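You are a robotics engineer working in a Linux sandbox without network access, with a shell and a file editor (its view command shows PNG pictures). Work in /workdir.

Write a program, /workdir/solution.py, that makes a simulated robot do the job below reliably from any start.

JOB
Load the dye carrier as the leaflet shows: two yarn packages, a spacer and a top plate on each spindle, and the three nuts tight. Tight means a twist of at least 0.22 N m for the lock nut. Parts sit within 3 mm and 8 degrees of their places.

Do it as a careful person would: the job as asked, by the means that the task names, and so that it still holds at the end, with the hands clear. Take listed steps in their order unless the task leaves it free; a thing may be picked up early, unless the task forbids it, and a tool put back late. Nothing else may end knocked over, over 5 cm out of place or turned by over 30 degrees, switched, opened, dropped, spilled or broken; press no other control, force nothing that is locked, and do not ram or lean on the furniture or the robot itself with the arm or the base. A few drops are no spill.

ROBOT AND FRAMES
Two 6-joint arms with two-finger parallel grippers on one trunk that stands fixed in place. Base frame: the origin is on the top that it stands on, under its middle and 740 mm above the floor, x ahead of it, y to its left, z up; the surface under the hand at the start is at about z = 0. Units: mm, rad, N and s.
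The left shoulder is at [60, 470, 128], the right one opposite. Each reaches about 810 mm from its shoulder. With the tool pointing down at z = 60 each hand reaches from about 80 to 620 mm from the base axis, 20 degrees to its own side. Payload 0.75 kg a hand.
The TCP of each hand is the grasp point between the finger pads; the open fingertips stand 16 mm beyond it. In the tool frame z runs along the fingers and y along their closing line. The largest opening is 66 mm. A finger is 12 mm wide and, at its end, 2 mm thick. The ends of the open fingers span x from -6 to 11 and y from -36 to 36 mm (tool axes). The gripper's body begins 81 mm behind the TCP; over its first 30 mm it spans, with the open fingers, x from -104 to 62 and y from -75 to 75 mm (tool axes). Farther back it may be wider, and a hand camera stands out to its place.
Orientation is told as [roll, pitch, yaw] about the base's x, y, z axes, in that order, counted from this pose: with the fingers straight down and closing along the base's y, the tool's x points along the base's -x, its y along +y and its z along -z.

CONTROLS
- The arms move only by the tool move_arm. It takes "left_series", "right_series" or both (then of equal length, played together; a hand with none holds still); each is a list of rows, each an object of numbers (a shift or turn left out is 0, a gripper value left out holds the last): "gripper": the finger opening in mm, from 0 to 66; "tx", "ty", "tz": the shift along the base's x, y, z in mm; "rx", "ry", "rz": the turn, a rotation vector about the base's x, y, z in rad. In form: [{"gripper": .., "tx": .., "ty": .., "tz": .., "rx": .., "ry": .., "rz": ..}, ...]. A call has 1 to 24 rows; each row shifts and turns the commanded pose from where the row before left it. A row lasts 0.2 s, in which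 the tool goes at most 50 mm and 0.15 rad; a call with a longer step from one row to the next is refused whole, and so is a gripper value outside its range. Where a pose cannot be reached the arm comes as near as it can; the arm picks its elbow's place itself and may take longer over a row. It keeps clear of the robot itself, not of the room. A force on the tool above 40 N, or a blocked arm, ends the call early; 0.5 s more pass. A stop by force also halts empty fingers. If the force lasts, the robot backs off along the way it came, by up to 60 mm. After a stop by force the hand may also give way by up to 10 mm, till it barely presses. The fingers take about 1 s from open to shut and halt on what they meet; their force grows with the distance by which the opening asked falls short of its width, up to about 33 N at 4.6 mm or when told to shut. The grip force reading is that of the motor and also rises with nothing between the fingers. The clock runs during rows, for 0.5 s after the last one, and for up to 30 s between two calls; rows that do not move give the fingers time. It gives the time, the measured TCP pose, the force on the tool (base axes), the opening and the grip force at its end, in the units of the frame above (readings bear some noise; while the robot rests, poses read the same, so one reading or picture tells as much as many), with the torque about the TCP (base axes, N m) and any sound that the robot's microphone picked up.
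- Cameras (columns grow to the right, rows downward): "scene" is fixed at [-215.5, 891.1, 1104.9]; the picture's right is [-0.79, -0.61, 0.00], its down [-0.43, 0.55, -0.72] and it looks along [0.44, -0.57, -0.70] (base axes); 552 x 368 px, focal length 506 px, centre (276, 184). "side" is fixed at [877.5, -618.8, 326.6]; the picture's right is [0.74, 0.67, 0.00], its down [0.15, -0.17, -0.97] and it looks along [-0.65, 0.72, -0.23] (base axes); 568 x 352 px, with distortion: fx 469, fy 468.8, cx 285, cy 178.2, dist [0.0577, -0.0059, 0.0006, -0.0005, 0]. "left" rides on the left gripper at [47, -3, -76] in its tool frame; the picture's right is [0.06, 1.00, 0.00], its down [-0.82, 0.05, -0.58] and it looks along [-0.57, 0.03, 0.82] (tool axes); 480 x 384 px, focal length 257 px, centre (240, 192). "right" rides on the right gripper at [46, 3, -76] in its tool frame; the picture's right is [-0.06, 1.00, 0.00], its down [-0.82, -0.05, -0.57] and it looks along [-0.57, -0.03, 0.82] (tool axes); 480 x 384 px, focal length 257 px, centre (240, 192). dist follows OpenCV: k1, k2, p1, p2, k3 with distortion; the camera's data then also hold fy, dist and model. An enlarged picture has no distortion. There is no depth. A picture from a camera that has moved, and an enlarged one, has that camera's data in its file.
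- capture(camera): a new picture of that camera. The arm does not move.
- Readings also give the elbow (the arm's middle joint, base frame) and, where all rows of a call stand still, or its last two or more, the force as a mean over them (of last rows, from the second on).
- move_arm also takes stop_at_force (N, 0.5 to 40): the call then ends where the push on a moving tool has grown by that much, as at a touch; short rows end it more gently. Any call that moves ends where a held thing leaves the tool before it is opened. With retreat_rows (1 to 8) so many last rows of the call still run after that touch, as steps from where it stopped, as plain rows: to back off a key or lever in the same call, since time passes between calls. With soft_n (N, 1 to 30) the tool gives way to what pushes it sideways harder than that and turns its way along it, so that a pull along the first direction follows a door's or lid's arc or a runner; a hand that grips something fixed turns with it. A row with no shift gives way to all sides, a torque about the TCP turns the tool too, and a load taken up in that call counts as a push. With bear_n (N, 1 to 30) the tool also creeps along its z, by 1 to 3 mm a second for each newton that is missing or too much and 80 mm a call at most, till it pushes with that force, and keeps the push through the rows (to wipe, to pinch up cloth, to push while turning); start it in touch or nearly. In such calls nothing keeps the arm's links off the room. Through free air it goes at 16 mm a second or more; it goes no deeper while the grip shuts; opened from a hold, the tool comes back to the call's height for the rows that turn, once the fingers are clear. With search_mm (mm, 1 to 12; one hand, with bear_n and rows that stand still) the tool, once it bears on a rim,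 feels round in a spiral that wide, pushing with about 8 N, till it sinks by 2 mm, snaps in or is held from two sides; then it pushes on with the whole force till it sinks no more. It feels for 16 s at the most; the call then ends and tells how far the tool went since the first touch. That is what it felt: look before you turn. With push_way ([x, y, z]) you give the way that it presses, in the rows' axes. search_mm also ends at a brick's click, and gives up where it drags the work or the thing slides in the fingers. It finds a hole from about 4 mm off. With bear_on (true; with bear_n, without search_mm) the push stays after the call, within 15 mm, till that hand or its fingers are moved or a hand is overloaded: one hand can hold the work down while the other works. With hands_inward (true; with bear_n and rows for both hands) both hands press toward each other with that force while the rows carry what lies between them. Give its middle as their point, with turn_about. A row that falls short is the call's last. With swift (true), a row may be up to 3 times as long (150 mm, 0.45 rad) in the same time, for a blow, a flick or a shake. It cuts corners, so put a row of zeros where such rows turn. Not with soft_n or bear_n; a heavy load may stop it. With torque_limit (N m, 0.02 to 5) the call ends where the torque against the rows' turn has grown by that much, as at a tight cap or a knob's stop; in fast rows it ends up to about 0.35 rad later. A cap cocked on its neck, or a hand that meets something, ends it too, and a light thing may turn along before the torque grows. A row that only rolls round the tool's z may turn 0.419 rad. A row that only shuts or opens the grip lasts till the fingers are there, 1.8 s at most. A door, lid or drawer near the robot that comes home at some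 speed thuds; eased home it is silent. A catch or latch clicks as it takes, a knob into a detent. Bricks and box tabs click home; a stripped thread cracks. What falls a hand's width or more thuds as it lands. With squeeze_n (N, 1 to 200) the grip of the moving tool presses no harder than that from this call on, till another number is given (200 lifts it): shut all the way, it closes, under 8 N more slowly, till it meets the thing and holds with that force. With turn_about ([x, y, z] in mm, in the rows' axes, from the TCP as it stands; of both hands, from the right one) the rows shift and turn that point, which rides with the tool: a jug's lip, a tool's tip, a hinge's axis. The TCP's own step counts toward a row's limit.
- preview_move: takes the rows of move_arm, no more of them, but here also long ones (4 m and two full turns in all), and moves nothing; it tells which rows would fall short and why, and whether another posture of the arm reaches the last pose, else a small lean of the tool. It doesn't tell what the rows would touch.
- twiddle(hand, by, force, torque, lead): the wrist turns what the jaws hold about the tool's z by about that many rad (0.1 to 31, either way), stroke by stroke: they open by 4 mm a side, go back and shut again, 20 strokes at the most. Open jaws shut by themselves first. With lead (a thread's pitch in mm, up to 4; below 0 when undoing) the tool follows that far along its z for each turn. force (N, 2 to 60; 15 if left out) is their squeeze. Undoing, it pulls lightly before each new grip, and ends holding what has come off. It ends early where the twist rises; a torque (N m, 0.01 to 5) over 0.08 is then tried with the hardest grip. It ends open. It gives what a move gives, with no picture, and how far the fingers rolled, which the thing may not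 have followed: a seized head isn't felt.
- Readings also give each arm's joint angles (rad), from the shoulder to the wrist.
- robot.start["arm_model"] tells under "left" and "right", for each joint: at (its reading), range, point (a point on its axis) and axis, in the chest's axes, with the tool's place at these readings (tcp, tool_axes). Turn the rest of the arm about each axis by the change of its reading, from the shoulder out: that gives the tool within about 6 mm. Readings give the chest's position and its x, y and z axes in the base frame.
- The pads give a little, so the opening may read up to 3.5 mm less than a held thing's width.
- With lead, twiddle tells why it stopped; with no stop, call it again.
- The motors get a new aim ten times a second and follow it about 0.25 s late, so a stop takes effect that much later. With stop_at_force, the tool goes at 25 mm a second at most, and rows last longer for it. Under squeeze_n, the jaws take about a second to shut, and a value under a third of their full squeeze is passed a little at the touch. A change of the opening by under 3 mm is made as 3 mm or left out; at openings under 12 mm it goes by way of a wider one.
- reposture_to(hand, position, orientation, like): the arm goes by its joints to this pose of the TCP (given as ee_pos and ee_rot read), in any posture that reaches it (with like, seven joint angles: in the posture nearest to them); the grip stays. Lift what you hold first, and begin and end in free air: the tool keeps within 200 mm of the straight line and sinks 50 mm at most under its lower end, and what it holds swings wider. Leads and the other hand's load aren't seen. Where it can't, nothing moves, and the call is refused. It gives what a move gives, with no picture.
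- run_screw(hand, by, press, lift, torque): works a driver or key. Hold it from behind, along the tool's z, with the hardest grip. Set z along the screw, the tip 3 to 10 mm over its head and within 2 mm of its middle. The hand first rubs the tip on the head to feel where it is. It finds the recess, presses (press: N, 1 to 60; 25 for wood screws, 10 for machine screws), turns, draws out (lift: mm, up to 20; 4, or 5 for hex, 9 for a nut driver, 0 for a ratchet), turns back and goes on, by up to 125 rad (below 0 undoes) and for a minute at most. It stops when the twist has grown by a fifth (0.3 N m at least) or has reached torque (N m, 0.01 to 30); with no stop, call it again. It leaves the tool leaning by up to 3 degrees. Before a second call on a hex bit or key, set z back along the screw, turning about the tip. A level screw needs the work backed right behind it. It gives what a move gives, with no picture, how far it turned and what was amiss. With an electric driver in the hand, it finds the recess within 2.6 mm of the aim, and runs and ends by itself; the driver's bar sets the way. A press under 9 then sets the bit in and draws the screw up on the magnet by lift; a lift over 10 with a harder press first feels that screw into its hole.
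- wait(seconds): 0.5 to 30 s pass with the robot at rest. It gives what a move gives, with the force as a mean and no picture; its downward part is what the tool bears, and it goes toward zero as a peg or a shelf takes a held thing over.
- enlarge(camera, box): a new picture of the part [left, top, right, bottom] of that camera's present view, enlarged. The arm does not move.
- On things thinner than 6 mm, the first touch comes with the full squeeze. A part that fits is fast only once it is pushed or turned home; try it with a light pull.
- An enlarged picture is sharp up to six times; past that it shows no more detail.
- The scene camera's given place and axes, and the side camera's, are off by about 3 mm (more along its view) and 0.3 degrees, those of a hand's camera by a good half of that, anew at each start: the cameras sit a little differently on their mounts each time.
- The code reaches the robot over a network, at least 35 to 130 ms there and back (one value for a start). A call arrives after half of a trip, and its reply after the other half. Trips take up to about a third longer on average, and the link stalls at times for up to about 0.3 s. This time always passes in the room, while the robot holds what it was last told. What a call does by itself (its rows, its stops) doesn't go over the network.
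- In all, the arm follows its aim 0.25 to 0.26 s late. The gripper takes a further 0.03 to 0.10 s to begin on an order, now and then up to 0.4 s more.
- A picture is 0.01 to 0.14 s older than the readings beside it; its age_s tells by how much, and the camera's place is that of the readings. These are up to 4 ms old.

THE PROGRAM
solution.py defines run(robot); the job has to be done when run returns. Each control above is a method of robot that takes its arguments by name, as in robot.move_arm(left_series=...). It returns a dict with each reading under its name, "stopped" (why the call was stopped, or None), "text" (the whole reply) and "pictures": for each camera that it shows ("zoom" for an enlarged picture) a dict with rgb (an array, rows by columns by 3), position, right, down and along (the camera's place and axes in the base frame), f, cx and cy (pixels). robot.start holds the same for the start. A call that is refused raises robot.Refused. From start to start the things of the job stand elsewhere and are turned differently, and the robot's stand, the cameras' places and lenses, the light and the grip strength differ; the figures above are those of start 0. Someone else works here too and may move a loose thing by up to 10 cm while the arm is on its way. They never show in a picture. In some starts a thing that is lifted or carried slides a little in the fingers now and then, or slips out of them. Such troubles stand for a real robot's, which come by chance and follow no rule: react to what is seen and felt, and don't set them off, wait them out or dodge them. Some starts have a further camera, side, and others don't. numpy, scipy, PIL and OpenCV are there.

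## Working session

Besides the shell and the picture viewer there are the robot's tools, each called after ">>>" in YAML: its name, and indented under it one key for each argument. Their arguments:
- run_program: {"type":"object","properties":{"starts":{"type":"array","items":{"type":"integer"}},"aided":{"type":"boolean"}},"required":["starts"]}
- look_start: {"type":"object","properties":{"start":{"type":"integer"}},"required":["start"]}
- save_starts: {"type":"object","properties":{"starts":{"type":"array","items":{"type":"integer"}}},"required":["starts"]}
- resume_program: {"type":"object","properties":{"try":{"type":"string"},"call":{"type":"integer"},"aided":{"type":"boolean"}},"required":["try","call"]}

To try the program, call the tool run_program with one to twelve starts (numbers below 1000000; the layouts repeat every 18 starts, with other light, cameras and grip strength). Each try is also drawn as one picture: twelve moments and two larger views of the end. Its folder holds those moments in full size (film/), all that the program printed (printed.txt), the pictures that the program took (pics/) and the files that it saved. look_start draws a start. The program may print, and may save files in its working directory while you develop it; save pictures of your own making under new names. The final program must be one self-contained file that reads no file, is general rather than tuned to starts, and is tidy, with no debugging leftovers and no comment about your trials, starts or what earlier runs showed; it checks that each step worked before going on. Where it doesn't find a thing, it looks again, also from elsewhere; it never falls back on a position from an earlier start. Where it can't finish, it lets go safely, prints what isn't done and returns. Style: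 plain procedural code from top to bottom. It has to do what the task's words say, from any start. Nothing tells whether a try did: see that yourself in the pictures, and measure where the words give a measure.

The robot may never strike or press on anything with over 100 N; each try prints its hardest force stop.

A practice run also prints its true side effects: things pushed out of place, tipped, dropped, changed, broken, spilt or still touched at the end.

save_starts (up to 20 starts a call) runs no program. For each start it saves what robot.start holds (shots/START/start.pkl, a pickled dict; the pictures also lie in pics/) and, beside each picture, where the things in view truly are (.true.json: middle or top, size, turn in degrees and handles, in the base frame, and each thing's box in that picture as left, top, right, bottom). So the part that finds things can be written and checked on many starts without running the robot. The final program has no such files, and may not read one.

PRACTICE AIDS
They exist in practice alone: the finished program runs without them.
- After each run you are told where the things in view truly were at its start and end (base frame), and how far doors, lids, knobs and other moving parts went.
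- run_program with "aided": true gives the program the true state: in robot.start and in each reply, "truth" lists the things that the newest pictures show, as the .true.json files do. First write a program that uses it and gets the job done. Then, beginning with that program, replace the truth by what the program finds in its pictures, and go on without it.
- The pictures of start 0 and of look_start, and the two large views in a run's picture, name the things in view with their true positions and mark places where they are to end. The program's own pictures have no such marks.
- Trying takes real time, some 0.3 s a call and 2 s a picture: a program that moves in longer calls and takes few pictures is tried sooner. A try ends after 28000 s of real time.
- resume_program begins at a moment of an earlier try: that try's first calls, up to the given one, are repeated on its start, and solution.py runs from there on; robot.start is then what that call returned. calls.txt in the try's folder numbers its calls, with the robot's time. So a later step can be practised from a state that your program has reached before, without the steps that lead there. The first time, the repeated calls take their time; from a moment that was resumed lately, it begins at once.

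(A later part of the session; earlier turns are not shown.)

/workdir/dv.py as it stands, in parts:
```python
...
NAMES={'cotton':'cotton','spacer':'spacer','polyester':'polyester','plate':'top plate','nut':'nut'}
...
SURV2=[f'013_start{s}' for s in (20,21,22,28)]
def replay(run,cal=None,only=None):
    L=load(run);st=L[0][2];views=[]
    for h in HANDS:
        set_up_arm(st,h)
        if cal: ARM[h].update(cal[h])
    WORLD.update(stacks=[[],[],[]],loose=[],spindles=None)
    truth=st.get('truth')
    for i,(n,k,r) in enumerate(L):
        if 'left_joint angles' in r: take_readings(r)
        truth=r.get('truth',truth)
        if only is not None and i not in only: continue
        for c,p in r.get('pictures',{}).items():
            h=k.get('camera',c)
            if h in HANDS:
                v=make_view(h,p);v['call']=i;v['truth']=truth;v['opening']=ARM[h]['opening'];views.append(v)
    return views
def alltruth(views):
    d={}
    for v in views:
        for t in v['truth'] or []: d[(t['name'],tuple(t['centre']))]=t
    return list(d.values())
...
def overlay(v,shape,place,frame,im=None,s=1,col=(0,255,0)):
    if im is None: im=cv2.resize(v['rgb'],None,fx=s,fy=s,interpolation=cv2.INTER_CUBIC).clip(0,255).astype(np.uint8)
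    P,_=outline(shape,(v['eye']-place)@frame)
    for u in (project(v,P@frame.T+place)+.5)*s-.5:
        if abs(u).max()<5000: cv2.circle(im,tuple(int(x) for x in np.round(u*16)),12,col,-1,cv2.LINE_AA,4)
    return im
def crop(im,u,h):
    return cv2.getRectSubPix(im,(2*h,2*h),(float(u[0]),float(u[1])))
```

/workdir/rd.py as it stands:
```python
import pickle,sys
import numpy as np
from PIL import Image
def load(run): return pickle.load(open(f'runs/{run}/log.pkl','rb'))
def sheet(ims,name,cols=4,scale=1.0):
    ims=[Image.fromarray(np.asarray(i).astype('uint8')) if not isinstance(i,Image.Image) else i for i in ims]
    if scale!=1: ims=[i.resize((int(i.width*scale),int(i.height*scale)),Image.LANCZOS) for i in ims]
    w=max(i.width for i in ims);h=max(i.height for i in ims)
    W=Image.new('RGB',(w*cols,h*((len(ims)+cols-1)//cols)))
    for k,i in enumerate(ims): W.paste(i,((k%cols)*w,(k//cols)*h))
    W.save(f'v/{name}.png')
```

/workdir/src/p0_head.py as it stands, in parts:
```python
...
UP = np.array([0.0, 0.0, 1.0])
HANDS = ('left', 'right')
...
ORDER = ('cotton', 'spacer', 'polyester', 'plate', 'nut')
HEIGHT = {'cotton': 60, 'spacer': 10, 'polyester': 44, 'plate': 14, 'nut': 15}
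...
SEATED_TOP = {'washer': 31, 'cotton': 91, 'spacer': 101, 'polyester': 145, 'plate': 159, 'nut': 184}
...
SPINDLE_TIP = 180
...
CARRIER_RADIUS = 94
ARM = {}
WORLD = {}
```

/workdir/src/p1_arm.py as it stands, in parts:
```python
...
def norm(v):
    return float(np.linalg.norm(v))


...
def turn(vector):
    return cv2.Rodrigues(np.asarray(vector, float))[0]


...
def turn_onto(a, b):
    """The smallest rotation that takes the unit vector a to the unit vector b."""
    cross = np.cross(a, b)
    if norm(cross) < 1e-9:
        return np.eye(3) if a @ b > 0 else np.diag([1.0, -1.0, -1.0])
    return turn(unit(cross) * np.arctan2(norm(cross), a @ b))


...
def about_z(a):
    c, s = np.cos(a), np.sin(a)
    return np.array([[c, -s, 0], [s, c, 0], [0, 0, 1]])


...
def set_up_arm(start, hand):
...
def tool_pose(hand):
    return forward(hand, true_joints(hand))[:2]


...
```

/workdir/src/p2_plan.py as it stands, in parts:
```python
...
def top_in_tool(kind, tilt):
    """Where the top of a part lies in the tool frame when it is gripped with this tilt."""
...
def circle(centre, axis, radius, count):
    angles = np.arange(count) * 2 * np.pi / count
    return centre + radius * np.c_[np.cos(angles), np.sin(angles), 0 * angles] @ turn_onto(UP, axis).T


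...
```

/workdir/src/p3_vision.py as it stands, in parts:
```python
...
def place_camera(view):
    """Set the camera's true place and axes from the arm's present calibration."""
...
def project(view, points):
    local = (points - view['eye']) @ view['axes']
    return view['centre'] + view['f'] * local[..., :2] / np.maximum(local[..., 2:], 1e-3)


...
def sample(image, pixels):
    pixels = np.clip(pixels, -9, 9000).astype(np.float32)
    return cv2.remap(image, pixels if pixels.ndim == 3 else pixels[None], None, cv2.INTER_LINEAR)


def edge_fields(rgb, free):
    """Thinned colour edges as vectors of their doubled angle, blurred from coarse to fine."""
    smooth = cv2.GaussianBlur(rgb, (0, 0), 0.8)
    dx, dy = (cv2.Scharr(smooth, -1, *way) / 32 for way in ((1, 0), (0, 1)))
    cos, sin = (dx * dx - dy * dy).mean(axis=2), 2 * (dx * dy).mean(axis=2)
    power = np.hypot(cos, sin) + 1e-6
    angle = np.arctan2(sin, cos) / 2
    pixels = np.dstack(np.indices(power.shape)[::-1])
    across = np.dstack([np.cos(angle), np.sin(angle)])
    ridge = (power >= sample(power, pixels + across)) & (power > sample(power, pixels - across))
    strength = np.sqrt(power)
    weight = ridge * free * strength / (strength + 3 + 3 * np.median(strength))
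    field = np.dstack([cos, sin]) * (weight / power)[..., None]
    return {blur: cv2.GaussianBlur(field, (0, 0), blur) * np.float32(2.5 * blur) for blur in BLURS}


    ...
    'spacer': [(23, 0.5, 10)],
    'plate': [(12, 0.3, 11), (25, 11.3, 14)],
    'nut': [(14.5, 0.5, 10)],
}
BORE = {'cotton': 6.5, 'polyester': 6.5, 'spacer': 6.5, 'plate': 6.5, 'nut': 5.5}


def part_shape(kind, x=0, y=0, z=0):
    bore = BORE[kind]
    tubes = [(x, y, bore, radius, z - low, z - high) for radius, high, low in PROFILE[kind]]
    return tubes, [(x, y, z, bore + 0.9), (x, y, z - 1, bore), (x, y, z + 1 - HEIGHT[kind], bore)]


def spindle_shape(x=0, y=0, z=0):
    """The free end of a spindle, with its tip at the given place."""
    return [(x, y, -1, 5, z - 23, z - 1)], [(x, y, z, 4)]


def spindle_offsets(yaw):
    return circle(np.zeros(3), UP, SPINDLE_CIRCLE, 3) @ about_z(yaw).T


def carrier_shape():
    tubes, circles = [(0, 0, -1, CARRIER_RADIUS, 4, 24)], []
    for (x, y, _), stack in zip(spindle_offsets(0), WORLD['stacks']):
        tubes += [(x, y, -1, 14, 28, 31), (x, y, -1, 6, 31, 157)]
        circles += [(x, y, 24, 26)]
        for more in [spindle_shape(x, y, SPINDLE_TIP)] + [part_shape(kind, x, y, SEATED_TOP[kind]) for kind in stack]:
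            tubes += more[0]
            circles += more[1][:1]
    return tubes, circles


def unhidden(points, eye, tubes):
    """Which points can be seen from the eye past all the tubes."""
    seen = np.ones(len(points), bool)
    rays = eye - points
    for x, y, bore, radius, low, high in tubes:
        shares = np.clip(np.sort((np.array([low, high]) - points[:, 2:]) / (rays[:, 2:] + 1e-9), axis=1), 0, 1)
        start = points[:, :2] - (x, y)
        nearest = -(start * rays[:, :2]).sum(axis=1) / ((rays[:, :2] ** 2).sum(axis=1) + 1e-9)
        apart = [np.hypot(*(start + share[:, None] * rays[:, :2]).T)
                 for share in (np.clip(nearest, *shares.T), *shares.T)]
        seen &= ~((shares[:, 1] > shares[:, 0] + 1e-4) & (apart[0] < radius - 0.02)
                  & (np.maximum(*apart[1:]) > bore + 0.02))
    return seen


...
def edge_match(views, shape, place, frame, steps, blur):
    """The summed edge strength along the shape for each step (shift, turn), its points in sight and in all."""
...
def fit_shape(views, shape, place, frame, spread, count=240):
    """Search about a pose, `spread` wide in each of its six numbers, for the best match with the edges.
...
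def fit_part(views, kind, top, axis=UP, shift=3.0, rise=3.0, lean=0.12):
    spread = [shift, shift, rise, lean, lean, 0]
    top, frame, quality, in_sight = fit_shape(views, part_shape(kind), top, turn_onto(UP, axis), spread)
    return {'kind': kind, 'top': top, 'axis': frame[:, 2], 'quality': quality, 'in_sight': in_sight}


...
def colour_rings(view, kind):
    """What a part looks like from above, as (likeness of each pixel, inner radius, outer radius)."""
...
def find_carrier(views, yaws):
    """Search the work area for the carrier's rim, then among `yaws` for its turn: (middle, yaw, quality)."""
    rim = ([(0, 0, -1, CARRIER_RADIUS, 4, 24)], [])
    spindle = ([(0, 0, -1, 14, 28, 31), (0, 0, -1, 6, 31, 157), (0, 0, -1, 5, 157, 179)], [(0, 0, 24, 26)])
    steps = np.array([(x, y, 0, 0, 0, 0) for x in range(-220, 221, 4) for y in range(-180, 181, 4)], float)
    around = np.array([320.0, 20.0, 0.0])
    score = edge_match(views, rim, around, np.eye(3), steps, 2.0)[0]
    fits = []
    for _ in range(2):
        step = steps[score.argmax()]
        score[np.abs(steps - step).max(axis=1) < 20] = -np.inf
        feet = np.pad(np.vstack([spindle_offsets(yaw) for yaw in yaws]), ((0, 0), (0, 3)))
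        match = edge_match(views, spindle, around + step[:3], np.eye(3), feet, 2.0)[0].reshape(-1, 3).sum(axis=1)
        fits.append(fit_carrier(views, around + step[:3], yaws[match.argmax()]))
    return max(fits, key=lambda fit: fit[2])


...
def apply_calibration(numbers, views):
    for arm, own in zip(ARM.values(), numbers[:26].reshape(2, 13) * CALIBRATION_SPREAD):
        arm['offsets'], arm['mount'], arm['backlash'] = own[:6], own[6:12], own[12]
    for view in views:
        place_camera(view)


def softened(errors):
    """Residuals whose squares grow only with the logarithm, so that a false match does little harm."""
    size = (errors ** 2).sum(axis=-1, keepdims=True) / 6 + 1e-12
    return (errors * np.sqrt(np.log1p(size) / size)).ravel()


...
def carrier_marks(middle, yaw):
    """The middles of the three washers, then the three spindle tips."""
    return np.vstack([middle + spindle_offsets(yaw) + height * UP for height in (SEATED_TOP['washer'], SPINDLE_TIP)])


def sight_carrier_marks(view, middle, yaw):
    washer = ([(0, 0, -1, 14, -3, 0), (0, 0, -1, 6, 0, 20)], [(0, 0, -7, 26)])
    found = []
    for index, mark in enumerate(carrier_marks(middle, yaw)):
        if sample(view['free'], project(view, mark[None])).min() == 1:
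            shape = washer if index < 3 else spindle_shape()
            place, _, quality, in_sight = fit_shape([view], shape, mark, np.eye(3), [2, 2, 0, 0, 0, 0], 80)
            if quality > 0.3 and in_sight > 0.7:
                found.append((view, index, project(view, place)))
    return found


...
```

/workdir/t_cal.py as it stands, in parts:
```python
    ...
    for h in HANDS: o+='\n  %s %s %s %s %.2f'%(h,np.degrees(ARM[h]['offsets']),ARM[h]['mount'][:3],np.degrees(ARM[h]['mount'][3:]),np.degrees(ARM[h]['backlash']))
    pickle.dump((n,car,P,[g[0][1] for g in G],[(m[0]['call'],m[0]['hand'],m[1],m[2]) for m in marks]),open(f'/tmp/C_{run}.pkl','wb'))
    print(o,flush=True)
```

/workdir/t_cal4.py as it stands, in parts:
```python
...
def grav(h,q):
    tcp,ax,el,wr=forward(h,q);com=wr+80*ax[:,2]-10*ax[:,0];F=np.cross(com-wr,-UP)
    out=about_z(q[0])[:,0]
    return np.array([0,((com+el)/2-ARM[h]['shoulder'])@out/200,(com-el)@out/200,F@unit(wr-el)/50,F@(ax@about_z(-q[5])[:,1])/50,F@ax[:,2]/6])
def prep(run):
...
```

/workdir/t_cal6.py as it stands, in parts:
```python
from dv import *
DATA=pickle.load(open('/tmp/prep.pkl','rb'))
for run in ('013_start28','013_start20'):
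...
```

```bash
cd /workdir; cat > t_cal5.py <<'E'
from dv import *
DATA=pickle.load(open('/tmp/prep.pkl','rb'))
def fit(run,feat,K,B,w=1):
    V,tr,c,n,car,tp,A=DATA[run];ARM.update(A);m=39+12*K
    def res(x,s,raw=False):
        apply_calibration(x,[]);e=[];tp=x[m:].reshape(-1,3);C=x[39:m].reshape(2,K,6)*.005;b=x[29:39].reshape(2,5)*B
        pl=np.vstack([carrier_marks(np.r_[x[26:28],0],x[28]),tp])
        for v in V:
            i=HANDS.index(v['hand'])
            v['slack']=0;v['jitter']=(C[i]*feat(v)).sum(0) if K else 0;place_camera(v)
            R=turn([*b[i,3:],0]);o=ARM[v['hand']]['shoulder']*[1,1,0];v['eye']=o+R@(v['eye']-o)+b[i,:3];v['axes']=R@v['axes']
            e.append(project(v,pl[v['i']])-v['u'])
        if raw: return e
        return np.r_[x[:26],x[29:m],softened(np.vstack(e)/s)*s/.3,w*((tp-tr[:,:3])/tr[:,3:]).ravel(),w*(x[26:28]-c['centre'][:2])/.35]
    x=np.r_[n,car[0][:2],car[1],np.zeros(10+12*K),tp.ravel()]
    for s in (2,.3): r=least_squares(res,x,args=(s,),max_nfev=12,x_scale='jac');x=r.x
    return r.cost,np.degrees(x[39:m].reshape(2,-1)*.005),[np.median(np.hypot(*e.T)) for e in res(x,1,1) if len(e)],x[29:39].reshape(2,5)*B*[1,1,1,57.3,57.3],x
M={'xy':(None,0,np.array([8,8,0,0,0])),'base':(None,0,np.array([8,8,3,.01,.01])),'dir':(lambda v:v['dir'][None],1,np.array([8,8,0,0,0])),'g':(lambda v:v['g'][None],1,np.array([8,8,0,0,0]))}
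for m in sys.argv[1:]:
    for run in SURV2:
        c,C,e,b,x=fit(run,*M[m]);print(m,run[-2:],'%.0f'%c,'max %.2f'%max(e),b[0],b[1],C[0],C[1],flush=True)
        if m in('xy','base'): print('      ',*[np.degrees(ARM[h]['offsets']) for h in HANDS],*[ARM[h]['mount'][:3] for h in HANDS])
E
export OMP_NUM_THREADS=1 OPENBLAS_NUM_THREADS=1;python3 t_cal5.py xy base > /tmp/o0 2>&1 & python3 t_cal5.py dir g >/tmp/o1 2>&1; wait; cat /tmp/o0 /tmp/o1
```

```text
xy 20 45 max 0.35 [ 5.51  0.76  0.   -0.    0.  ] [-6.8  -1.78 -0.    0.    0.  ] [] []
       [ 0.53  0.04 -0.1  -1.37  1.66 -0.86] [-0.43  0.11 -0.09  1.5  -2.02 -0.38] [-0.48 -0.62  1.34] [ 2.04 -0.6  -2.07]
xy 21 50 max 0.30 [-1.31 -1.62 -0.    0.   -0.  ] [-3.67  1.59 -0.   -0.   -0.  ] [] []
       [-0.93  0.24 -0.08  2.82 -0.3   0.94] [ 0.54  0.58 -0.72 -1.88  0.04 -0.5 ] [ 1.1  -0.5  -0.33] [ 0.48 -0.88 -1.52]
xy 22 45 max 0.36 [ 3.7  -1.51 -0.    0.    0.  ] [-2.97  0.32  0.    0.    0.  ] [] []
       [-0.76  0.26 -0.    2.48  1.26  2.32] [-0.36  0.18 -0.09  1.03 -0.64 -1.81] [-0.61 -0.05  2.44] [-1.03  0.72 -1.49]
xy 28 74 max 0.67 [-16.06  -0.56  -0.    -0.     0.  ] [ 0.64 -2.32 -0.    0.    0.  ] [] []
       [-0.06  0.28 -0.65  1.07 -3.59 -3.7 ] [-0.68 -0.06  0.07  2.53  0.09 -0.79] [-1.46  2.29 -0.23] [ 0.03  1.4  -0.58]
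base 20 43 max 0.32 [5.24 1.01 0.92 0.13 0.12] [-6.64 -1.76 -0.43 -0.13  0.12] [] []
       [ 0.54 -0.08 -0.09 -1.38  1.65 -0.86] [-0.44 -0.08 -0.09  1.51 -1.95 -0.37] [-0.76 -0.58  1.59] [ 1.88 -0.7  -2.52]
base 21 44 max 0.34 [-1.22 -1.7  -1.55  0.23  0.07] [-3.81  1.63 -0.6  -0.34 -0.02] [] []
       [-0.9  -0.08 -0.13  2.8  -0.17  0.96] [ 0.5   0.32 -0.76 -1.87  0.14 -0.48] [ 1.05 -0.23 -0.95] [-0.15 -0.65 -2.47]
base 22 44 max 0.36 [ 3.48 -1.13  0.81  0.21  0.11] [-3.1   0.19  0.53 -0.12 -0.01] [] []
       [-0.76  0.08  0.    2.47  1.27  2.32] [-0.37  0.15 -0.1   1.04 -0.64 -1.81] [-0.91  0.07  2.59] [-1.36  0.73 -1.52]
base 28 58 max 0.37 [-16.25  -0.71  -1.69   0.22   0.46] [ 0.53 -2.29  0.43 -0.28  0.36] [] []
       [-0.05 -0.25 -0.73  1.06 -3.39 -3.72] [-0.73 -0.5   0.1   2.57  0.18 -0.83] [-0.95  2.57 -0.91] [-0.12  0.88 -0.66]
dir 20 35 max 0.30 [ 5.77  0.16  0.   -0.   -0.  ] [-6.93 -2.07  0.    0.    0.  ] [ 0.03 -0.04 -0.03  0.01  0.02 -0.03] [-0.02 -0.06 -0.04 -0.01  0.04 -0.08]
dir 21 46 max 0.34 [-1.45 -1.44  0.    0.   -0.  ] [-3.81  1.35  0.   -0.    0.  ] [-0.01  0.02  0.03 -0.01  0.01 -0.02] [-0.01 -0.07 -0.02 -0.    0.02 -0.01]
dir 22 42 max 0.33 [ 3.64 -1.7   0.   -0.   -0.  ] [-2.83  0.39 -0.   -0.    0.  ] [ 0.02 -0.04 -0.02 -0.01  0.    0.02] [ 0.   -0.06 -0.03  0.01 -0.    0.  ]
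dir 28 67 max 0.49 [-16.37   0.03   0.    -0.    -0.  ] [ 0.74 -2.7   0.    0.   -0.  ] [-0.06 -0.07 -0.04 -0.03  0.01 -0.04] [-0.03 -0.01 -0.02  0.    0.01 -0.02]
g 20 40 max 0.27 [ 5.14  0.81  0.   -0.    0.  ] [-6.61 -1.4   0.    0.   -0.  ] [ 0.   -0.1   0.02 -0.08 -0.08 -0.01] [-0.   -0.02 -0.29  0.1   0.2  -0.02]
g 21 46 max 0.26 [-1.31 -1.8  -0.    0.    0.  ] [-3.64  1.63 -0.   -0.    0.  ] [-0.    0.03  0.4   0.11  0.06 -0.02] [ 0.   -0.04 -0.02  0.05  0.03 -0.  ]
g 22 44 max 0.32 [ 3.53 -1.22 -0.    0.    0.  ] [-2.99  0.39  0.   -0.    0.  ] [ 0.   -0.05 -0.01 -0.11 -0.16 -0.02] [-0.   -0.03 -0.17  0.01  0.06 -0.  ]
g 28 58 max 0.47 [-15.63  -0.98  -0.     0.     0.  ] [ 0.95 -1.9   0.    0.    0.  ] [-0.   -0.    0.06  0.27  0.09 -0.  ] [-0.   -0.02 -0.17  0.14  0.11  0.03]
```

```bash
cd /workdir; cat > src/p4_measure.py <<'E'

# ---------------------------------------------------------------- measuring at close range

def held_part(hand, tool=None):
    """The part in the hand, placed in the base frame."""
    tcp, axes = tool or tool_pose(hand)
    held = ARM[hand]['held']
    return {'kind': held['kind'], 'top': tcp + axes @ held['top'], 'axis': axes @ held['axis']}


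def colour_fits(view, part):
    image, _, outer = colour_rings(view, part['kind'])[0]
    pixels = project(view, circle(part['top'], part['axis'], min(outer - 1, 17), 36))
    free = sample(view['free'], pixels)
    return (sample(image, pixels) * free).sum() > 0.5 * max(free.sum(), 8)


def measure_held(views, shifts=(1.5, 5)):
    """Find how the part sits in the fingers now. False if it isn't seen there."""
    hand = views[-1]['hand']
    part = held_part(hand, views[-1]['tool'])
    fits = [fit_part(views, part['kind'], part['top'], part['axis'], shift, shift, 0.03 * shift) for shift in shifts]
    fit = max(fits, key=lambda fit: fit['quality'])
    if fit['quality'] < 0.2 or not colour_fits(views[-1], fit):
        return False
    tcp, axes = views[-1]['tool']
    ARM[hand]['held'].update(top=axes.T @ (fit['top'] - tcp), axis=axes.T @ fit['axis'], quality=fit['quality'])
    return True


def tip_through_bore(view, index):
    """Where the spindle's tip is seen through the bore of the held part, or None."""
    part = held_part(view['hand'], view['tool'])
    window = view['free'].copy()
    for depth in (1, HEIGHT[part['kind']] - 1):
        rim = circle(part['top'] - depth * part['axis'], part['axis'], BORE[part['kind']] - 0.3, 40)
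        window *= cv2.fillConvexPoly(np.zeros_like(window), np.round(project(view, rim)).astype(np.int32), 1)
    through = dict(view, free=window, edges=edge_fields(view['rgb'], window))
    expected = np.r_[WORLD['spindles'][index], SPINDLE_TIP]
    tip, _, quality, in_sight = fit_shape([through], spindle_shape(), expected, np.eye(3), [2.5, 2.5, 0, 0, 0, 0], 400)
    return tip, quality, in_sight
E
cat > t_hand.py <<'E'
from dv import *
CAL6={'left':[0.91,-1.8,2.15,1.42,-4.28,-1.91],'right':[0.62,-0.13,0.43,-0.96,-0.87,1.69]}
L=load('009_start6');Z=[i for i,l in enumerate(L) if l[0]=='enlarge']
for h in HANDS: set_up_arm(L[0][2],h)
cal={h:dict(offsets=np.radians(CAL6[h])*ARM[h]['signs']) for h in HANDS}
V=replay('009_start6',cal,only=set(Z)|{z-1 for z in Z});ims=[]
for n,(v,z) in enumerate(zip(V[::2],V[1::2])):
    kind=ORDER[n//3];h=v['hand'];ax=v['tool'][1].T@UP;tilt=np.arccos(-ax[2])
    ARM[h]['held']=dict(kind=kind,top=top_in_tool(kind,tilt),axis=ax);t0=time.time()
    ok=measure_held([v]);a=dict(ARM[h]['held']);pa=held_part(h,v['tool'])
    ok2=measure_held([v,z],(1,));b=ARM[h]['held'];p=held_part(h,z['tool'])
    c=[t for t in z['truth'] if 'carrier' in t['name']][0]
    sp=np.array([c['centre'][:2]+58*about_z(np.radians(a+c['yaw']))[:2,0] for a in (90,210,330)]);i=np.argmin(np.hypot(*(sp-p['top'][:2]).T))
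    t=min([t for t in z['truth'] if NAMES[kind] in t['name']],key=lambda t:norm(t['centre']-p['top']))
    bot=p['top']-HEIGHT[kind]*p['axis'];WORLD['spindles']=np.array([bot[:2]]);tip,q,s=tip_through_bore(z,0)
    print(kind,ok,ok2,'q %.2f %.2f'%(a.get('quality',0),b.get('quality',0)),a['top']-top_in_tool(kind,tilt),b['top']-a['top'],np.degrees(pa['axis'][:2]),np.degrees(p['axis'][:2]),t['tilt'],'tip %.2f %.2f'%(q,s),(p['top']-HEIGHT[kind]/2*p['axis']-tip)[:2],t['centre'][:2]-sp[i],'dz %.1f'%((p['top']-HEIGHT[kind]/2*p['axis'])[2]-t['centre'][2]),'%.1f'%(time.time()-t0))
    im=overlay(z,part_shape(kind),p['top'],turn_onto(UP,p['axis']));overlay(z,spindle_shape(),tip,np.eye(3),im,col=(255,0,255));ims.append(im)
sheet(ims,'s',5,.8)
E
python3 t_hand.py
```

```text
cotton True True q 0.56 0.52 [ 0.   -1.12 -4.43] [-0.12  0.01  0.07] [0.78 0.4 ] [0.62 0.49] 1 tip 0.50 0.99 [-1.05  0.19] [-1.04  0.08] dz -2.3 0.9
cotton True True q 0.59 0.55 [-1.45 -0.8   8.51] [-0.08 -0.    0.09] [-0.53  1.15] [-0.47  1.07] 1 tip 0.55 0.60 [ 2.56 -1.35] [ 1.68 -0.67] dz -2.9 0.9
cotton True True q 0.58 0.52 [-2.13 -0.81 -1.15] [-0.08  0.01 -0.03] [0.85 0.7 ] [0.69 0.76] 1 tip 0.61 0.84 [-0.07  3.03] [0.36 3.59] dz 0.1 0.9
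spacer True True q 0.62 0.50 [ 0.97 -1.05 -1.49] [ 0.45  0.28 -0.18] [-0.6   0.36] [ 0.14 -1.8 ] 3 tip 0.38 1.00 [1.19 0.01] [-0.04  1.08] dz -2.9 0.6
spacer True True q 0.63 0.52 [ 1.91 -0.2   4.15] [ 0.16  0.11 -0.31] [ 0.23 -2.37] [ 1.5  -3.15] 0 tip 0.49 0.85 [ 2.54 -0.15] [ 2.68 -0.67] dz -2.8 0.6
spacer True True q 0.64 0.54 [ 3.25 -0.05  3.11] [ 0.24 -0.06 -0.28] [ 0.67 -1.67] [ 0.45 -0.72] 1 tip 0.27 0.58 [-0.07  2.29] [-0.64  3.59] dz -2.7 0.6
polyester True True q 0.55 0.51 [-5.08 -0.9   2.99] [-0.19  0.02  0.11] [ 0.43 -0.44] [ 0.2  -0.38] 1 tip 0.52 1.00 [-0.3  -0.04] [-0.01  0.01] dz -1.9 0.9
polyester True True q 0.59 0.51 [-2.03 -0.11  0.45] [-0.05 -0.09  0.08] [0.37 0.02] [0.32 0.14] 1 tip 0.51 0.95 [ 1.93 -0.06] [1.73 0.12] dz -1.7 0.8
polyester True True q 0.54 0.48 [-2.72 -1.    0.25] [-0.14  0.03  0.11] [0.08 1.39] [-0.07  1.24] 1 tip 0.41 0.82 [-0.19  3.3 ] [0.28 3.87] dz 0.1 0.9
plate True True q 0.47 0.56 [-0.66 -0.36  7.53] [ 1.16 -0.16 -2.74] [-1.13 -3.05] [0.66 0.69] 0 tip 0.46 0.93 [1.87 0.57] [2.73 0.12] dz -4.3 0.8
plate True True q 0.42 0.57 [ 0.62 -0.93  4.44] [-0.2   0.99 -0.43] [-0.73  0.19] [0.77 1.44] 1 tip 0.51 0.67 [0.18 3.04] [-0.72  2.87] dz -3.8 0.7
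plate True False q 0.41 0.41 [ 0.29 -0.07  4.43] [0. 0. 0.] [0.3  1.03] [ 1.03 -0.76] 0 tip 0.51 1.00 [ 4.69 -4.31] [-0.01  0.01] dz 30.8 0.8
nut True False q 0.46 0.46 [-3.64 -0.65 -3.17] [0. 0. 0.] [ 0.23 -0.05] [0.   0.03] 1 tip 0.58 0.82 [ 0.46 -5.41] [ 1.73 -0.88] dz 1.3 0.7
nut True True q 0.34 0.39 [-0.37 -1.28  1.94] [-0.16  1.81  1.43] [3.96 5.52] [4.34 1.79] 1 tip 0.47 0.54 [0.37 1.99] [0.28 2.87] dz -3.1 0.6
```

View /workdir/v/s.png

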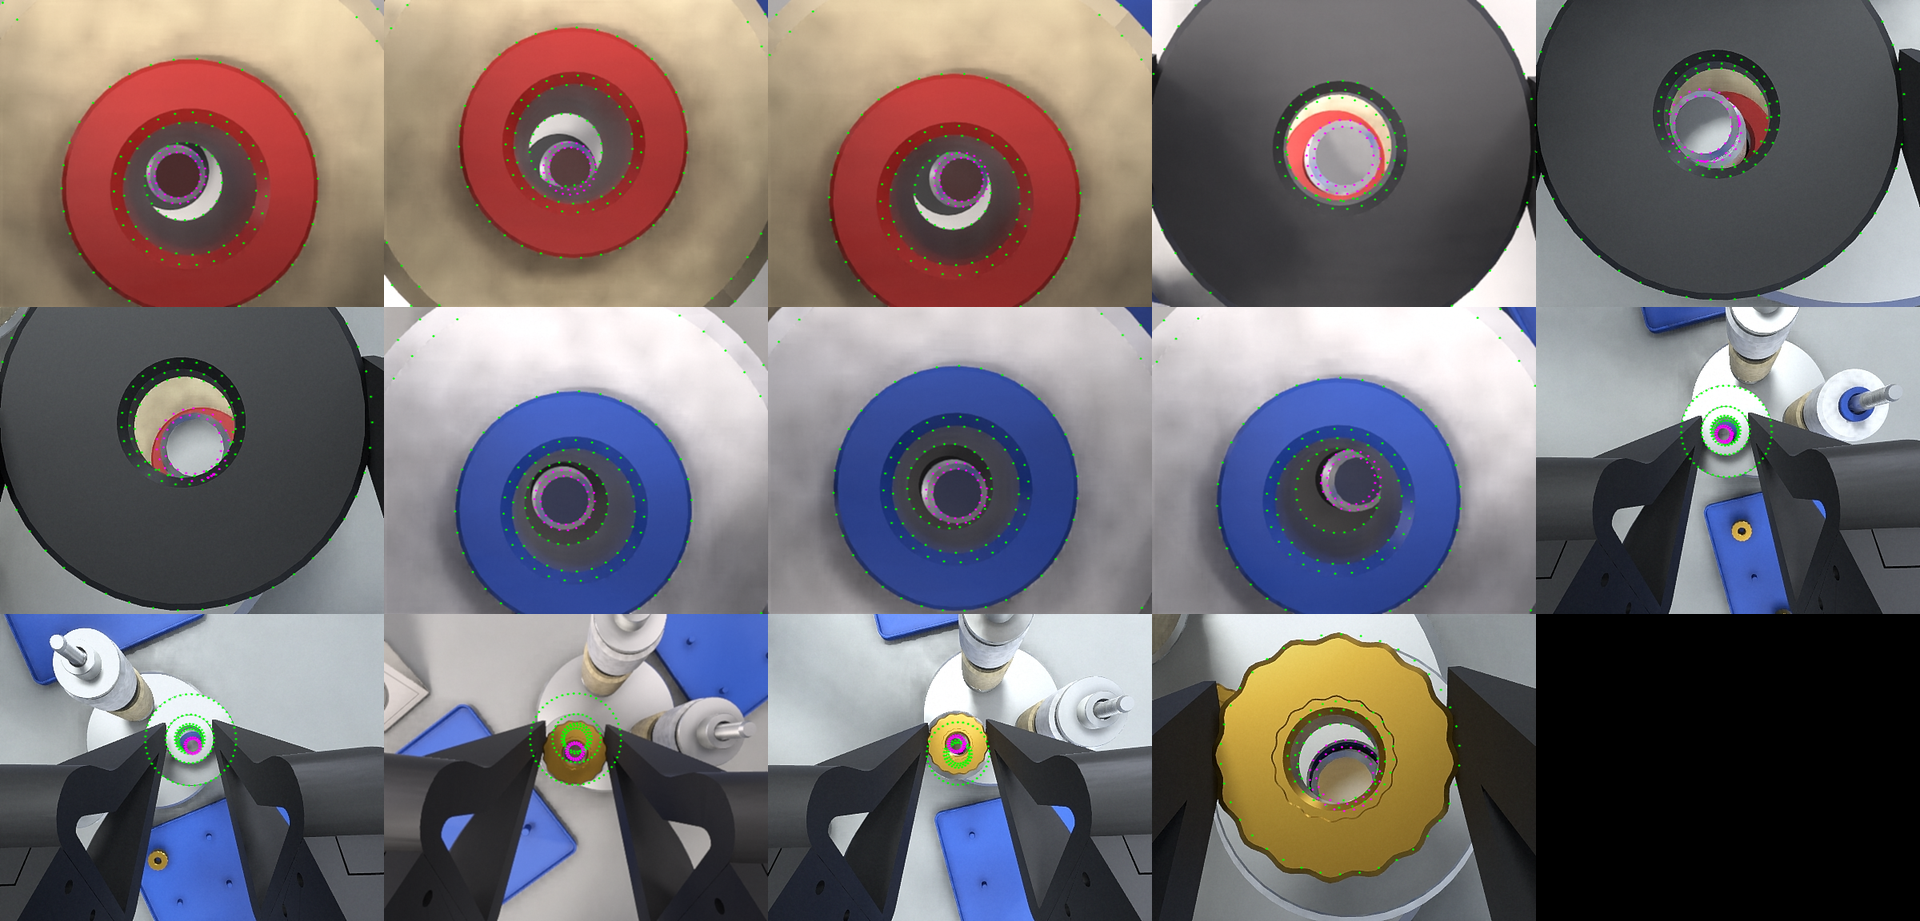

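```bash
cd /workdir; python3 - <<'E'
s=open('t_hand.py').read()
s=s.replace("V=replay('009_start6',cal,only=set(Z)|{z-1 for z in Z})","C=[max(i for i in range(z) if L[i][0]=='capture') for z in Z];V=replay('009_start6',cal,only=set(Z)|set(C))")
s=s.replace("im=overlay(z,part_shape(kind),p['top'],turn_onto(UP,p['axis']));overlay(z,spindle_shape(),tip,np.eye(3),im,col=(255,0,255));ims.append(im)","im=overlay(z,part_shape(kind),p['top'],turn_onto(UP,p['axis']),s=2);overlay(z,spindle_shape(),tip,np.eye(3),im,2,col=(255,0,255));ims.append(crop(im,project(z,p['top'])*2,320))")
s=s.replace("sheet(ims,'s',5,.8)","sheet([ims[i] for i in (1,3,8,9,10,11,12,13,14)],'s',3,.9)")
open('t_hand.py','w').write(s)
E
python3 t_hand.py | tail -6
```

```text
plate True True q 0.58 0.32 [ 1.58 -0.59  4.81] [-1.37  0.16  1.45] [-0.47 -0.13] [-0.45 -0.35] 0 tip 0.30 0.43 [1.47 0.13] [ 0.99 -0.99] dz -4.2 0.7
plate True True q 0.57 0.48 [ 0.6  -0.5   4.42] [ 0.05 -0.42 -0.  ] [ 0.36 -0.03] [-0.66  0.2 ] 0 tip 0.32 0.91 [1.63 0.72] [2.73 0.12] dz -3.9 0.7
plate True True q 0.58 0.48 [0.52 0.1  3.77] [-0.23  0.17  0.12] [0.92 1.26] [1.3  0.65] 1 tip 0.47 0.60 [0.4 3.6] [-0.72  2.87] dz -3.8 0.7
nut True True q 0.50 0.44 [-2.32 -1.02 -5.73] [-1.02  0.2   1.97] [3.12 4.45] [2.96 4.52] 0 tip 0.41 0.80 [-0.49  0.57] [-0.01  1.01] dz -3.8 0.5
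nut True True q 0.62 0.56 [-2.5  -0.74  4.12] [-0.37 -0.14  0.53] [-0.73  0.79] [-0.3   0.35] 1 tip 0.31 0.88 [0.55 0.33] [ 1.73 -0.88] dz -5.1 0.5
nut True True q 0.61 0.46 [-0.8  -0.36  3.17] [-0.75  0.01  1.03] [-0.53  0.92] [0.23 0.83] 1 tip 0.50 0.56 [0.03 1.99] [0.28 2.87] dz -4.4 0.5
```

View /workdir/v/s.png

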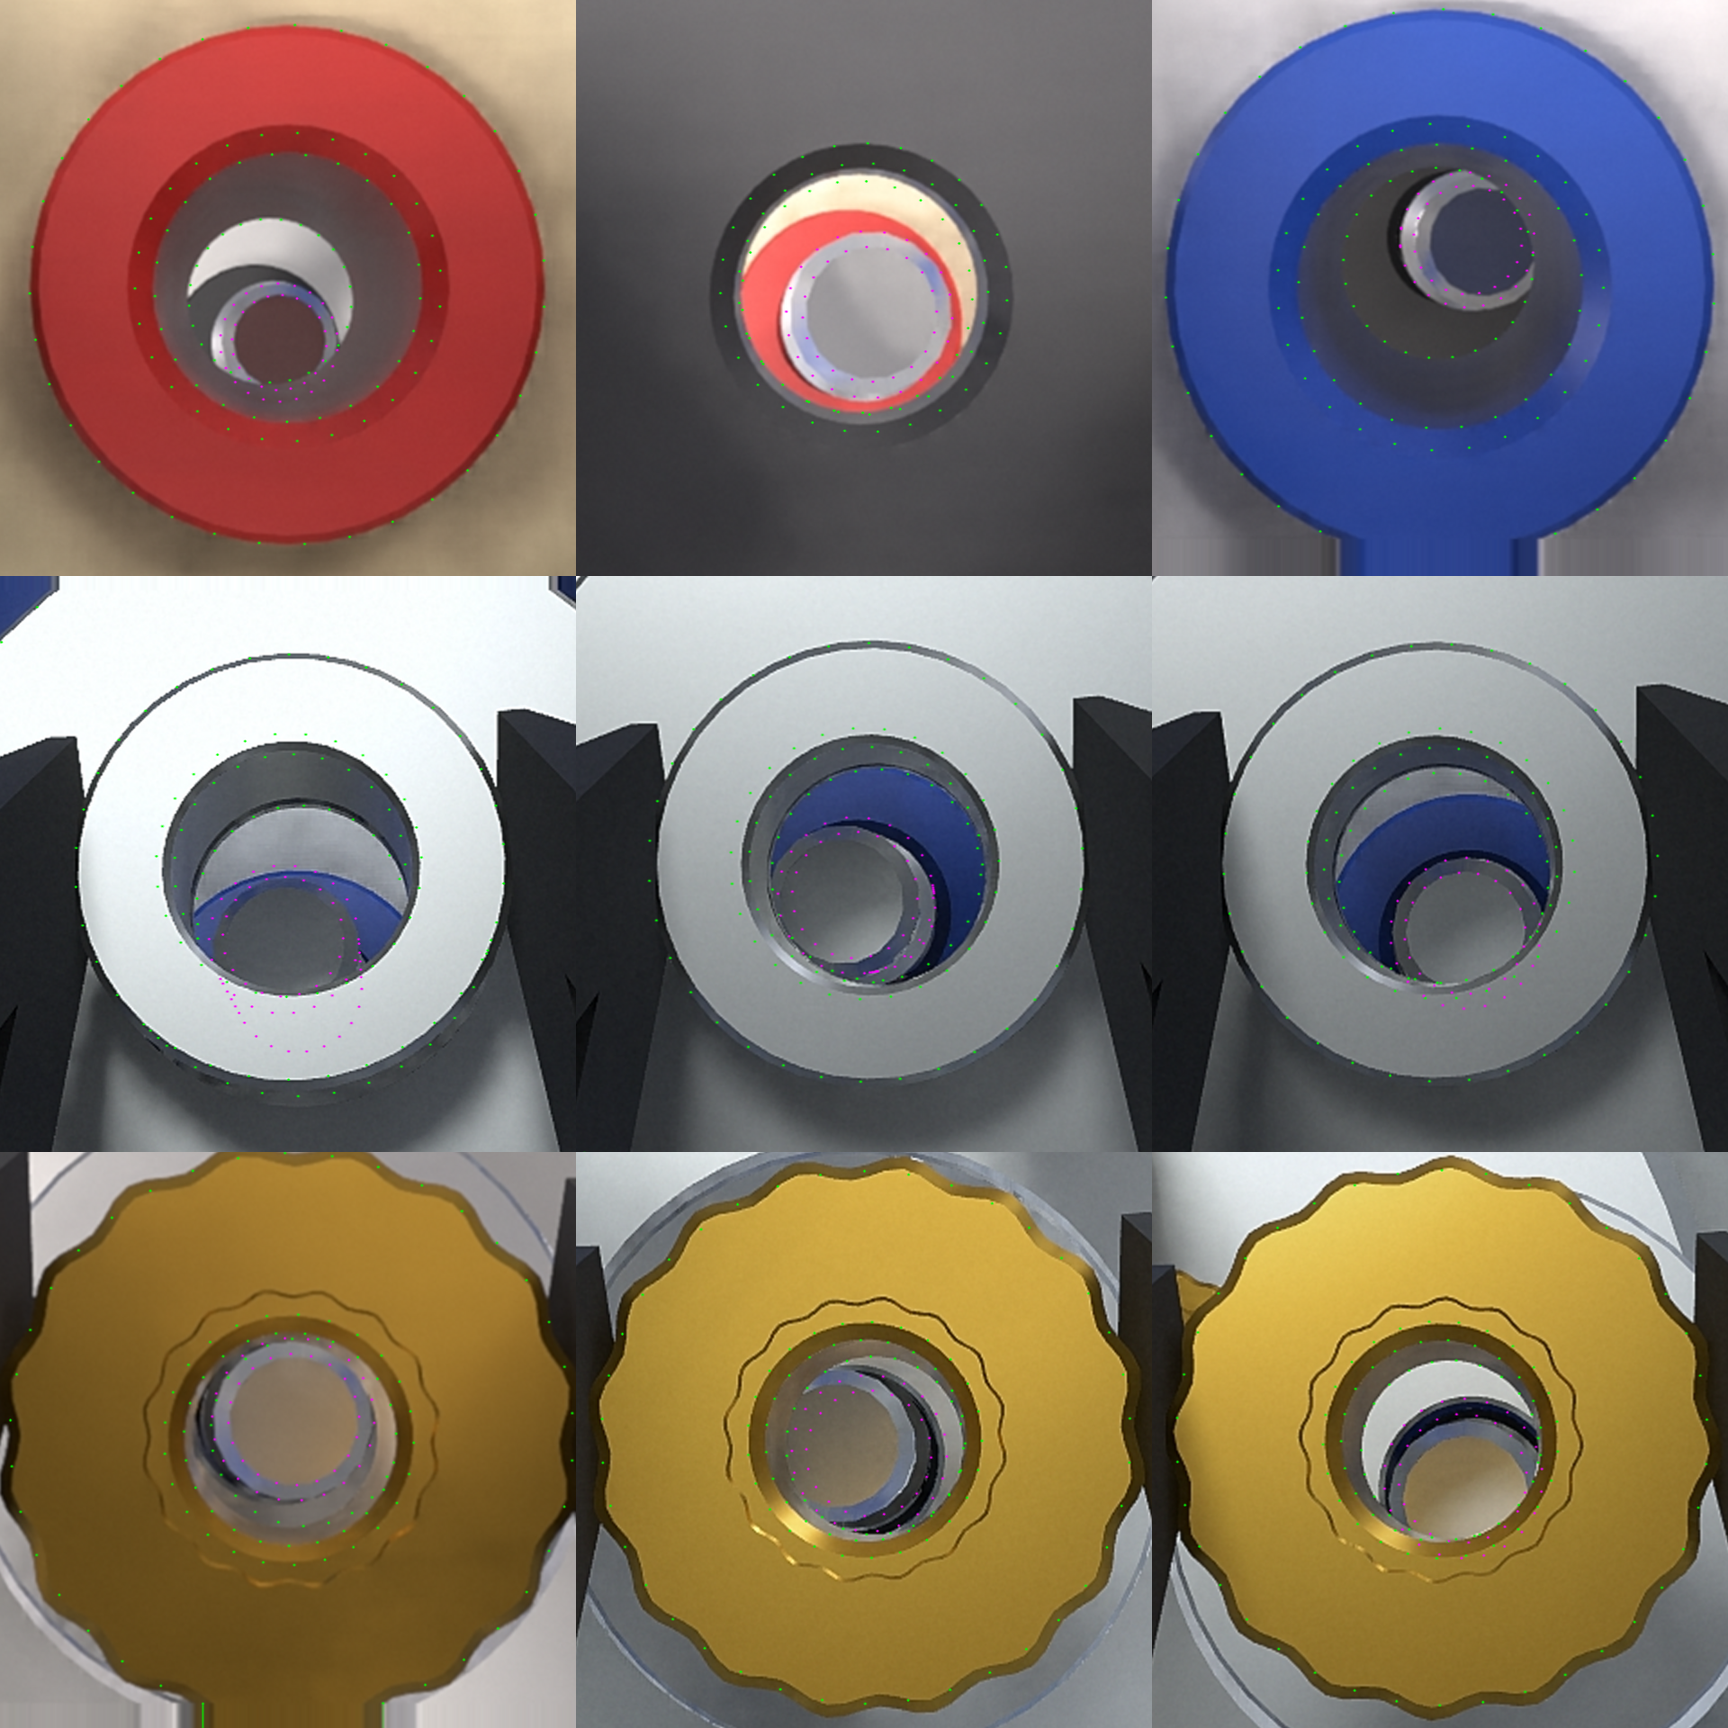

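```bash
cd /workdir; python3 - <<'E'
s=open('src/p3_vision.py').read()
s=s.replace("""BORE = {'cotton': 6.5, 'polyester': 6.5, 'spacer': 6.5, 'plate': 6.5, 'nut': 5.5}
""","""BORE = {'cotton': 6.5, 'polyester': 6.5, 'spacer': 6.5, 'plate': 6.5, 'nut': 5.4}
CHAMFER = {'cotton': 1.2, 'polyester': 1.2, 'spacer': 1.0, 'plate': 0.5, 'nut': 0.85}
""")
s=s.replace("""    bore = BORE[kind]
""","""    bore, chamfer = BORE[kind], CHAMFER[kind]
""")
s=s.replace("[(x, y, z, bore + 0.9), (x, y, z - 1, bore), (x, y, z + 1 - HEIGHT[kind], bore)]","[(x, y, z, bore + chamfer), (x, y, z - chamfer, bore), (x, y, z + chamfer - HEIGHT[kind], bore)]")
s=s.replace("strength + 3 + 3 * np.median","strength + 2 + 3 * np.median")
s=s.replace("'plate': [(12, 0.3, 11), (25, 11.3, 14)]","'plate': [(11.85, 0.3, 11), (25, 11.3, 14)]")
a=s.index('def carrier_shape');b=s.index('def unhidden')
s=s[:a]+'''def joined(shapes):
    return [tube for shape in shapes for tube in shape[0]], [ring for shape in shapes for ring in shape[1]]


def spindle_shape(stack, x=0, y=0):
    bare = ([(x, y, -1, 14, 28, 31), (x, y, -1, 6, 31, 157), (x, y, -1, 5, 157, SPINDLE_TIP - 1)],
            [(x, y, 24, 26), (x, y, SPINDLE_TIP, 4)])
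    return joined([bare] + [part_shape(kind, x, y, SEATED_TOP[kind]) for kind in stack])


def carrier_shape():
    return joined([RIM] + [spindle_shape(stack, x, y) for (x, y, _), stack in zip(spindle_offsets(0), WORLD['stacks'])])


'''+s[b:]
a=s.index('def spindle_shape(x=0');b=s.index('def spindle_offsets')
s=s[:a]+s[b:]
s=s.replace("\n\n\ndef part_shape","""
RIM = ([(0, 0, -1, CARRIER_RADIUS, 4, 24)], [])
WASHER = ([(0, 0, -1, 14, -3, 0), (0, 0, -1, 6, 0, 20)], [(0, 0, -7, 26)])
TIP = ([(0, 0, -1, 5, -23, -1)], [(0, 0, 0, 4)])


def part_shape""")
s=s.replace("""    rim = ([(0, 0, -1, CARRIER_RADIUS, 4, 24)], [])
    spindle = ([(0, 0, -1, 14, 28, 31), (0, 0, -1, 6, 31, 157), (0, 0, -1, 5, 157, 179)], [(0, 0, 24, 26)])
""","""    spindle = spindle_shape(min(WORLD['stacks'], key=len))
""").replace("edge_match(views, rim,","edge_match(views, RIM,")
s=s.replace("""    washer = ([(0, 0, -1, 14, -3, 0), (0, 0, -1, 6, 0, 20)], [(0, 0, -7, 26)])
""","").replace("washer if index < 3 else spindle_shape()","WASHER if index < 3 else TIP")
open('src/p3_vision.py','w').write(s)
s=open('src/p4_measure.py').read()
s=s.replace("""    expected = np.r_[WORLD['spindles'][index], SPINDLE_TIP]
    tip, _, quality, in_sight = fit_shape([through], spindle_shape(), expected, np.eye(3), [2.5, 2.5, 0, 0, 0, 0], 400)
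""","""    shape = joined([TIP] + [part_shape(kind, z=SEATED_TOP[kind] - SPINDLE_TIP) for kind in WORLD['stacks'][index][-1:]])
    expected = np.r_[WORLD['spindles'][index], SPINDLE_TIP]
    tip = fit_shape([through], shape, expected, np.eye(3), [2.5, 2.5, 2, 0.005, 0.005, 0], 600)[0]
    _, _, quality, in_sight = fit_shape([through], ([], [(0, 0, 0, 4), (0, 0, -1, 5)]), tip, np.eye(3), [0.2, 0.2, 1, 0, 0, 0], 80)
""")
open('src/p4_measure.py','w').write(s)
s=open('t_hand.py').read()
s=s.replace("spindle_shape()","TIP").replace("tip,q,s=tip_","WORLD['stacks']=[list(ORDER[:n//3])];tip,q,s=tip_")
open('t_hand.py','w').write(s)
E
python3 t_hand.py; cat > t_tilt.py <<'E'
from dv import *
for run in SURV2:
    V=replay(run);T=alltruth(V);n,car,P,K,M=pickle.load(open(f'/tmp/C_{run}.pkl','rb'));apply_calibration(n,V);o=run;t0=time.time()
    for k,p in zip(K,P):
        W=[v for v in V if sample(v['free'],project(v,p[None])).min()==1]
        f=fit_part(W,k,p,shift=1,rise=1,lean=.15);t=min([t for t in T if NAMES[k] in t['name']],key=lambda t:norm(t['centre']-p))
        o+=' %s %.0f/%d'%(k[:2],np.degrees(np.arccos(f['axis'][2])),t['tilt'])
    print(o,time.time()-t0)
E
python3 t_tilt.py
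```

```text
cotton True True q 0.61 0.60 [-0.07 -1.11 -4.42] [-0.01 -0.01 -0.02] [0.67 0.5 ] [0.6 0.5] 1 tip 0.63 1.00 [-1.01  0.17] [-1.04  0.08] dz -2.2 1.1
cotton True True q 0.64 0.62 [-1.51 -0.8   8.62] [-0.    0.   -0.03] [-0.53  1.15] [-0.44  1.06] 1 tip 0.64 0.60 [ 2.6  -1.23] [ 1.68 -0.67] dz -2.9 1.1
cotton True True q 0.63 0.59 [-2.17 -0.82 -1.14] [ 0.    0.02 -0.08] [0.81 0.8 ] [0.67 0.76] 1 tip 0.67 0.85 [0.01 3.06] [0.36 3.59] dz 0.2 1.1
spacer True True q 0.65 0.53 [ 0.92 -1.03 -1.56] [ 0.04  0.38 -0.44] [-1.13  0.69] [-4.52  0.67] 3 tip 0.61 1.00 [1.09 0.32] [-0.04  1.08] dz -2.8 1.0
spacer True True q 0.66 0.56 [ 2.02 -0.33  4.06] [ 0.14  0.08 -0.27] [-0.74 -1.62] [ 0.34 -2.05] 0 tip 0.74 0.84 [ 2.6  -0.19] [ 2.68 -0.67] dz -2.7 1.0
spacer True True q 0.67 0.57 [ 3.25 -0.1   3.14] [ 0.17  0.04 -0.22] [ 0.31 -1.57] [ 0.78 -0.96] 1 tip 0.70 0.66 [-0.15  2.66] [-0.64  3.59] dz -2.8 1.0
polyester True True q 0.59 0.58 [-5.17 -0.89  3.01] [-0.03  0.02  0.01] [ 0.23 -0.34] [ 0.2 -0.4] 1 tip 0.72 1.00 [-0.15 -0.06] [-0.01  0.01] dz -1.8 1.2
polyester True True q 0.63 0.60 [-2.09 -0.11  0.47] [ 0.06 -0.09 -0.02] [0.28 0.15] [0.59 0.1 ] 1 tip 0.69 1.00 [2.04 0.03] [1.73 0.12] dz -1.6 1.2
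polyester True True q 0.59 0.55 [-2.79 -0.98  0.23] [-0.04  0.01  0.1 ] [-0.15  1.44] [-0.05  1.21] 1 tip 0.41 0.79 [-0.2   3.29] [0.28 3.87] dz 0.2 1.2
plate True True q 0.66 0.35 [ 1.63 -0.46  4.44] [-1.19  0.11  1.15] [ 0.03 -0.52] [-0.6  -0.77] 0 tip 0.50 0.56 [1.64 0.2 ] [ 0.99 -0.99] dz -3.6 1.2
plate True True q 0.64 0.56 [ 1.2  -0.43  3.54] [-0.23 -0.19  0.31] [0.9  0.45] [-0.56  0.09] 0 tip 0.60 0.68 [2.97 0.69] [2.73 0.12] dz -3.3 1.2
plate True True q 0.67 0.57 [0.56 0.03 3.58] [-0.16 -0.08  0.2 ] [0.8  1.13] [0.53 1.18] 1 tip 0.66 0.60 [0.15 3.62] [-0.72  2.87] dz -3.6 1.1
nut True True q 0.54 0.52 [-2.28 -0.87 -5.71] [-0.62  0.1   1.25] [2.95 3.81] [2.61 4.08] 0 tip 0.64 0.85 [-0.25  0.52] [-0.01  1.01] dz -3.0 0.9
nut True True q 0.65 0.62 [-2.31 -0.66  3.78] [ 0.16 -0.14 -0.43] [-0.3   0.62] [-0.25  0.26] 1 tip 0.70 0.57 [ 2.53 -0.74] [ 1.73 -0.88] dz -3.6 0.9
nut True True q 0.63 0.53 [-0.58 -0.38  2.63] [-0.58  0.07  0.74] [-0.59  0.43] [0.25 0.47] 1 tip 0.40 0.56 [0.35 2.21] [0.28 2.87] dz -3.5 0.9
013_start20 nu 16/17 sp 2/0 sp 2/0 co 0/0 co 4/4 po 4/4 sp 1/0 po 1/0 po 1/0 nu 10/0 pl 1/0 pl 1/0 pl 1/0 co 3/4 nu 7/3 7.326700448989868
013_start21 sp 1/0 co 0/0 sp 2/0 po 1/0 po 1/0 co 0/0 nu 8/0 nu 9/0 sp 0/0 pl 1/0 co 6/6 pl 2/0 nu 3/0 po 1/0 pl 1/0 pl 20/0 7.2989113330841064
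013_start22 sp 1/0 sp 1/0 sp 0/0 co 0/0 po 1/0 nu 9/0 nu 8/0 pl 0/0 co 0/0 pl 1/0 po 14/14 pl 1/0 po 6/6 nu 3/3 co 0/0 7.337277412414551
013_start28 sp 2/0 nu 2/0 sp 1/0 sp 1/0 po 1/0 co 16/16 co 0/0 po 2/0 nu 13/18 pl 1/0 co 0/0 pl 1/0 nu 3/0 po 4/4 pl 1/0 7.514322280883789
```

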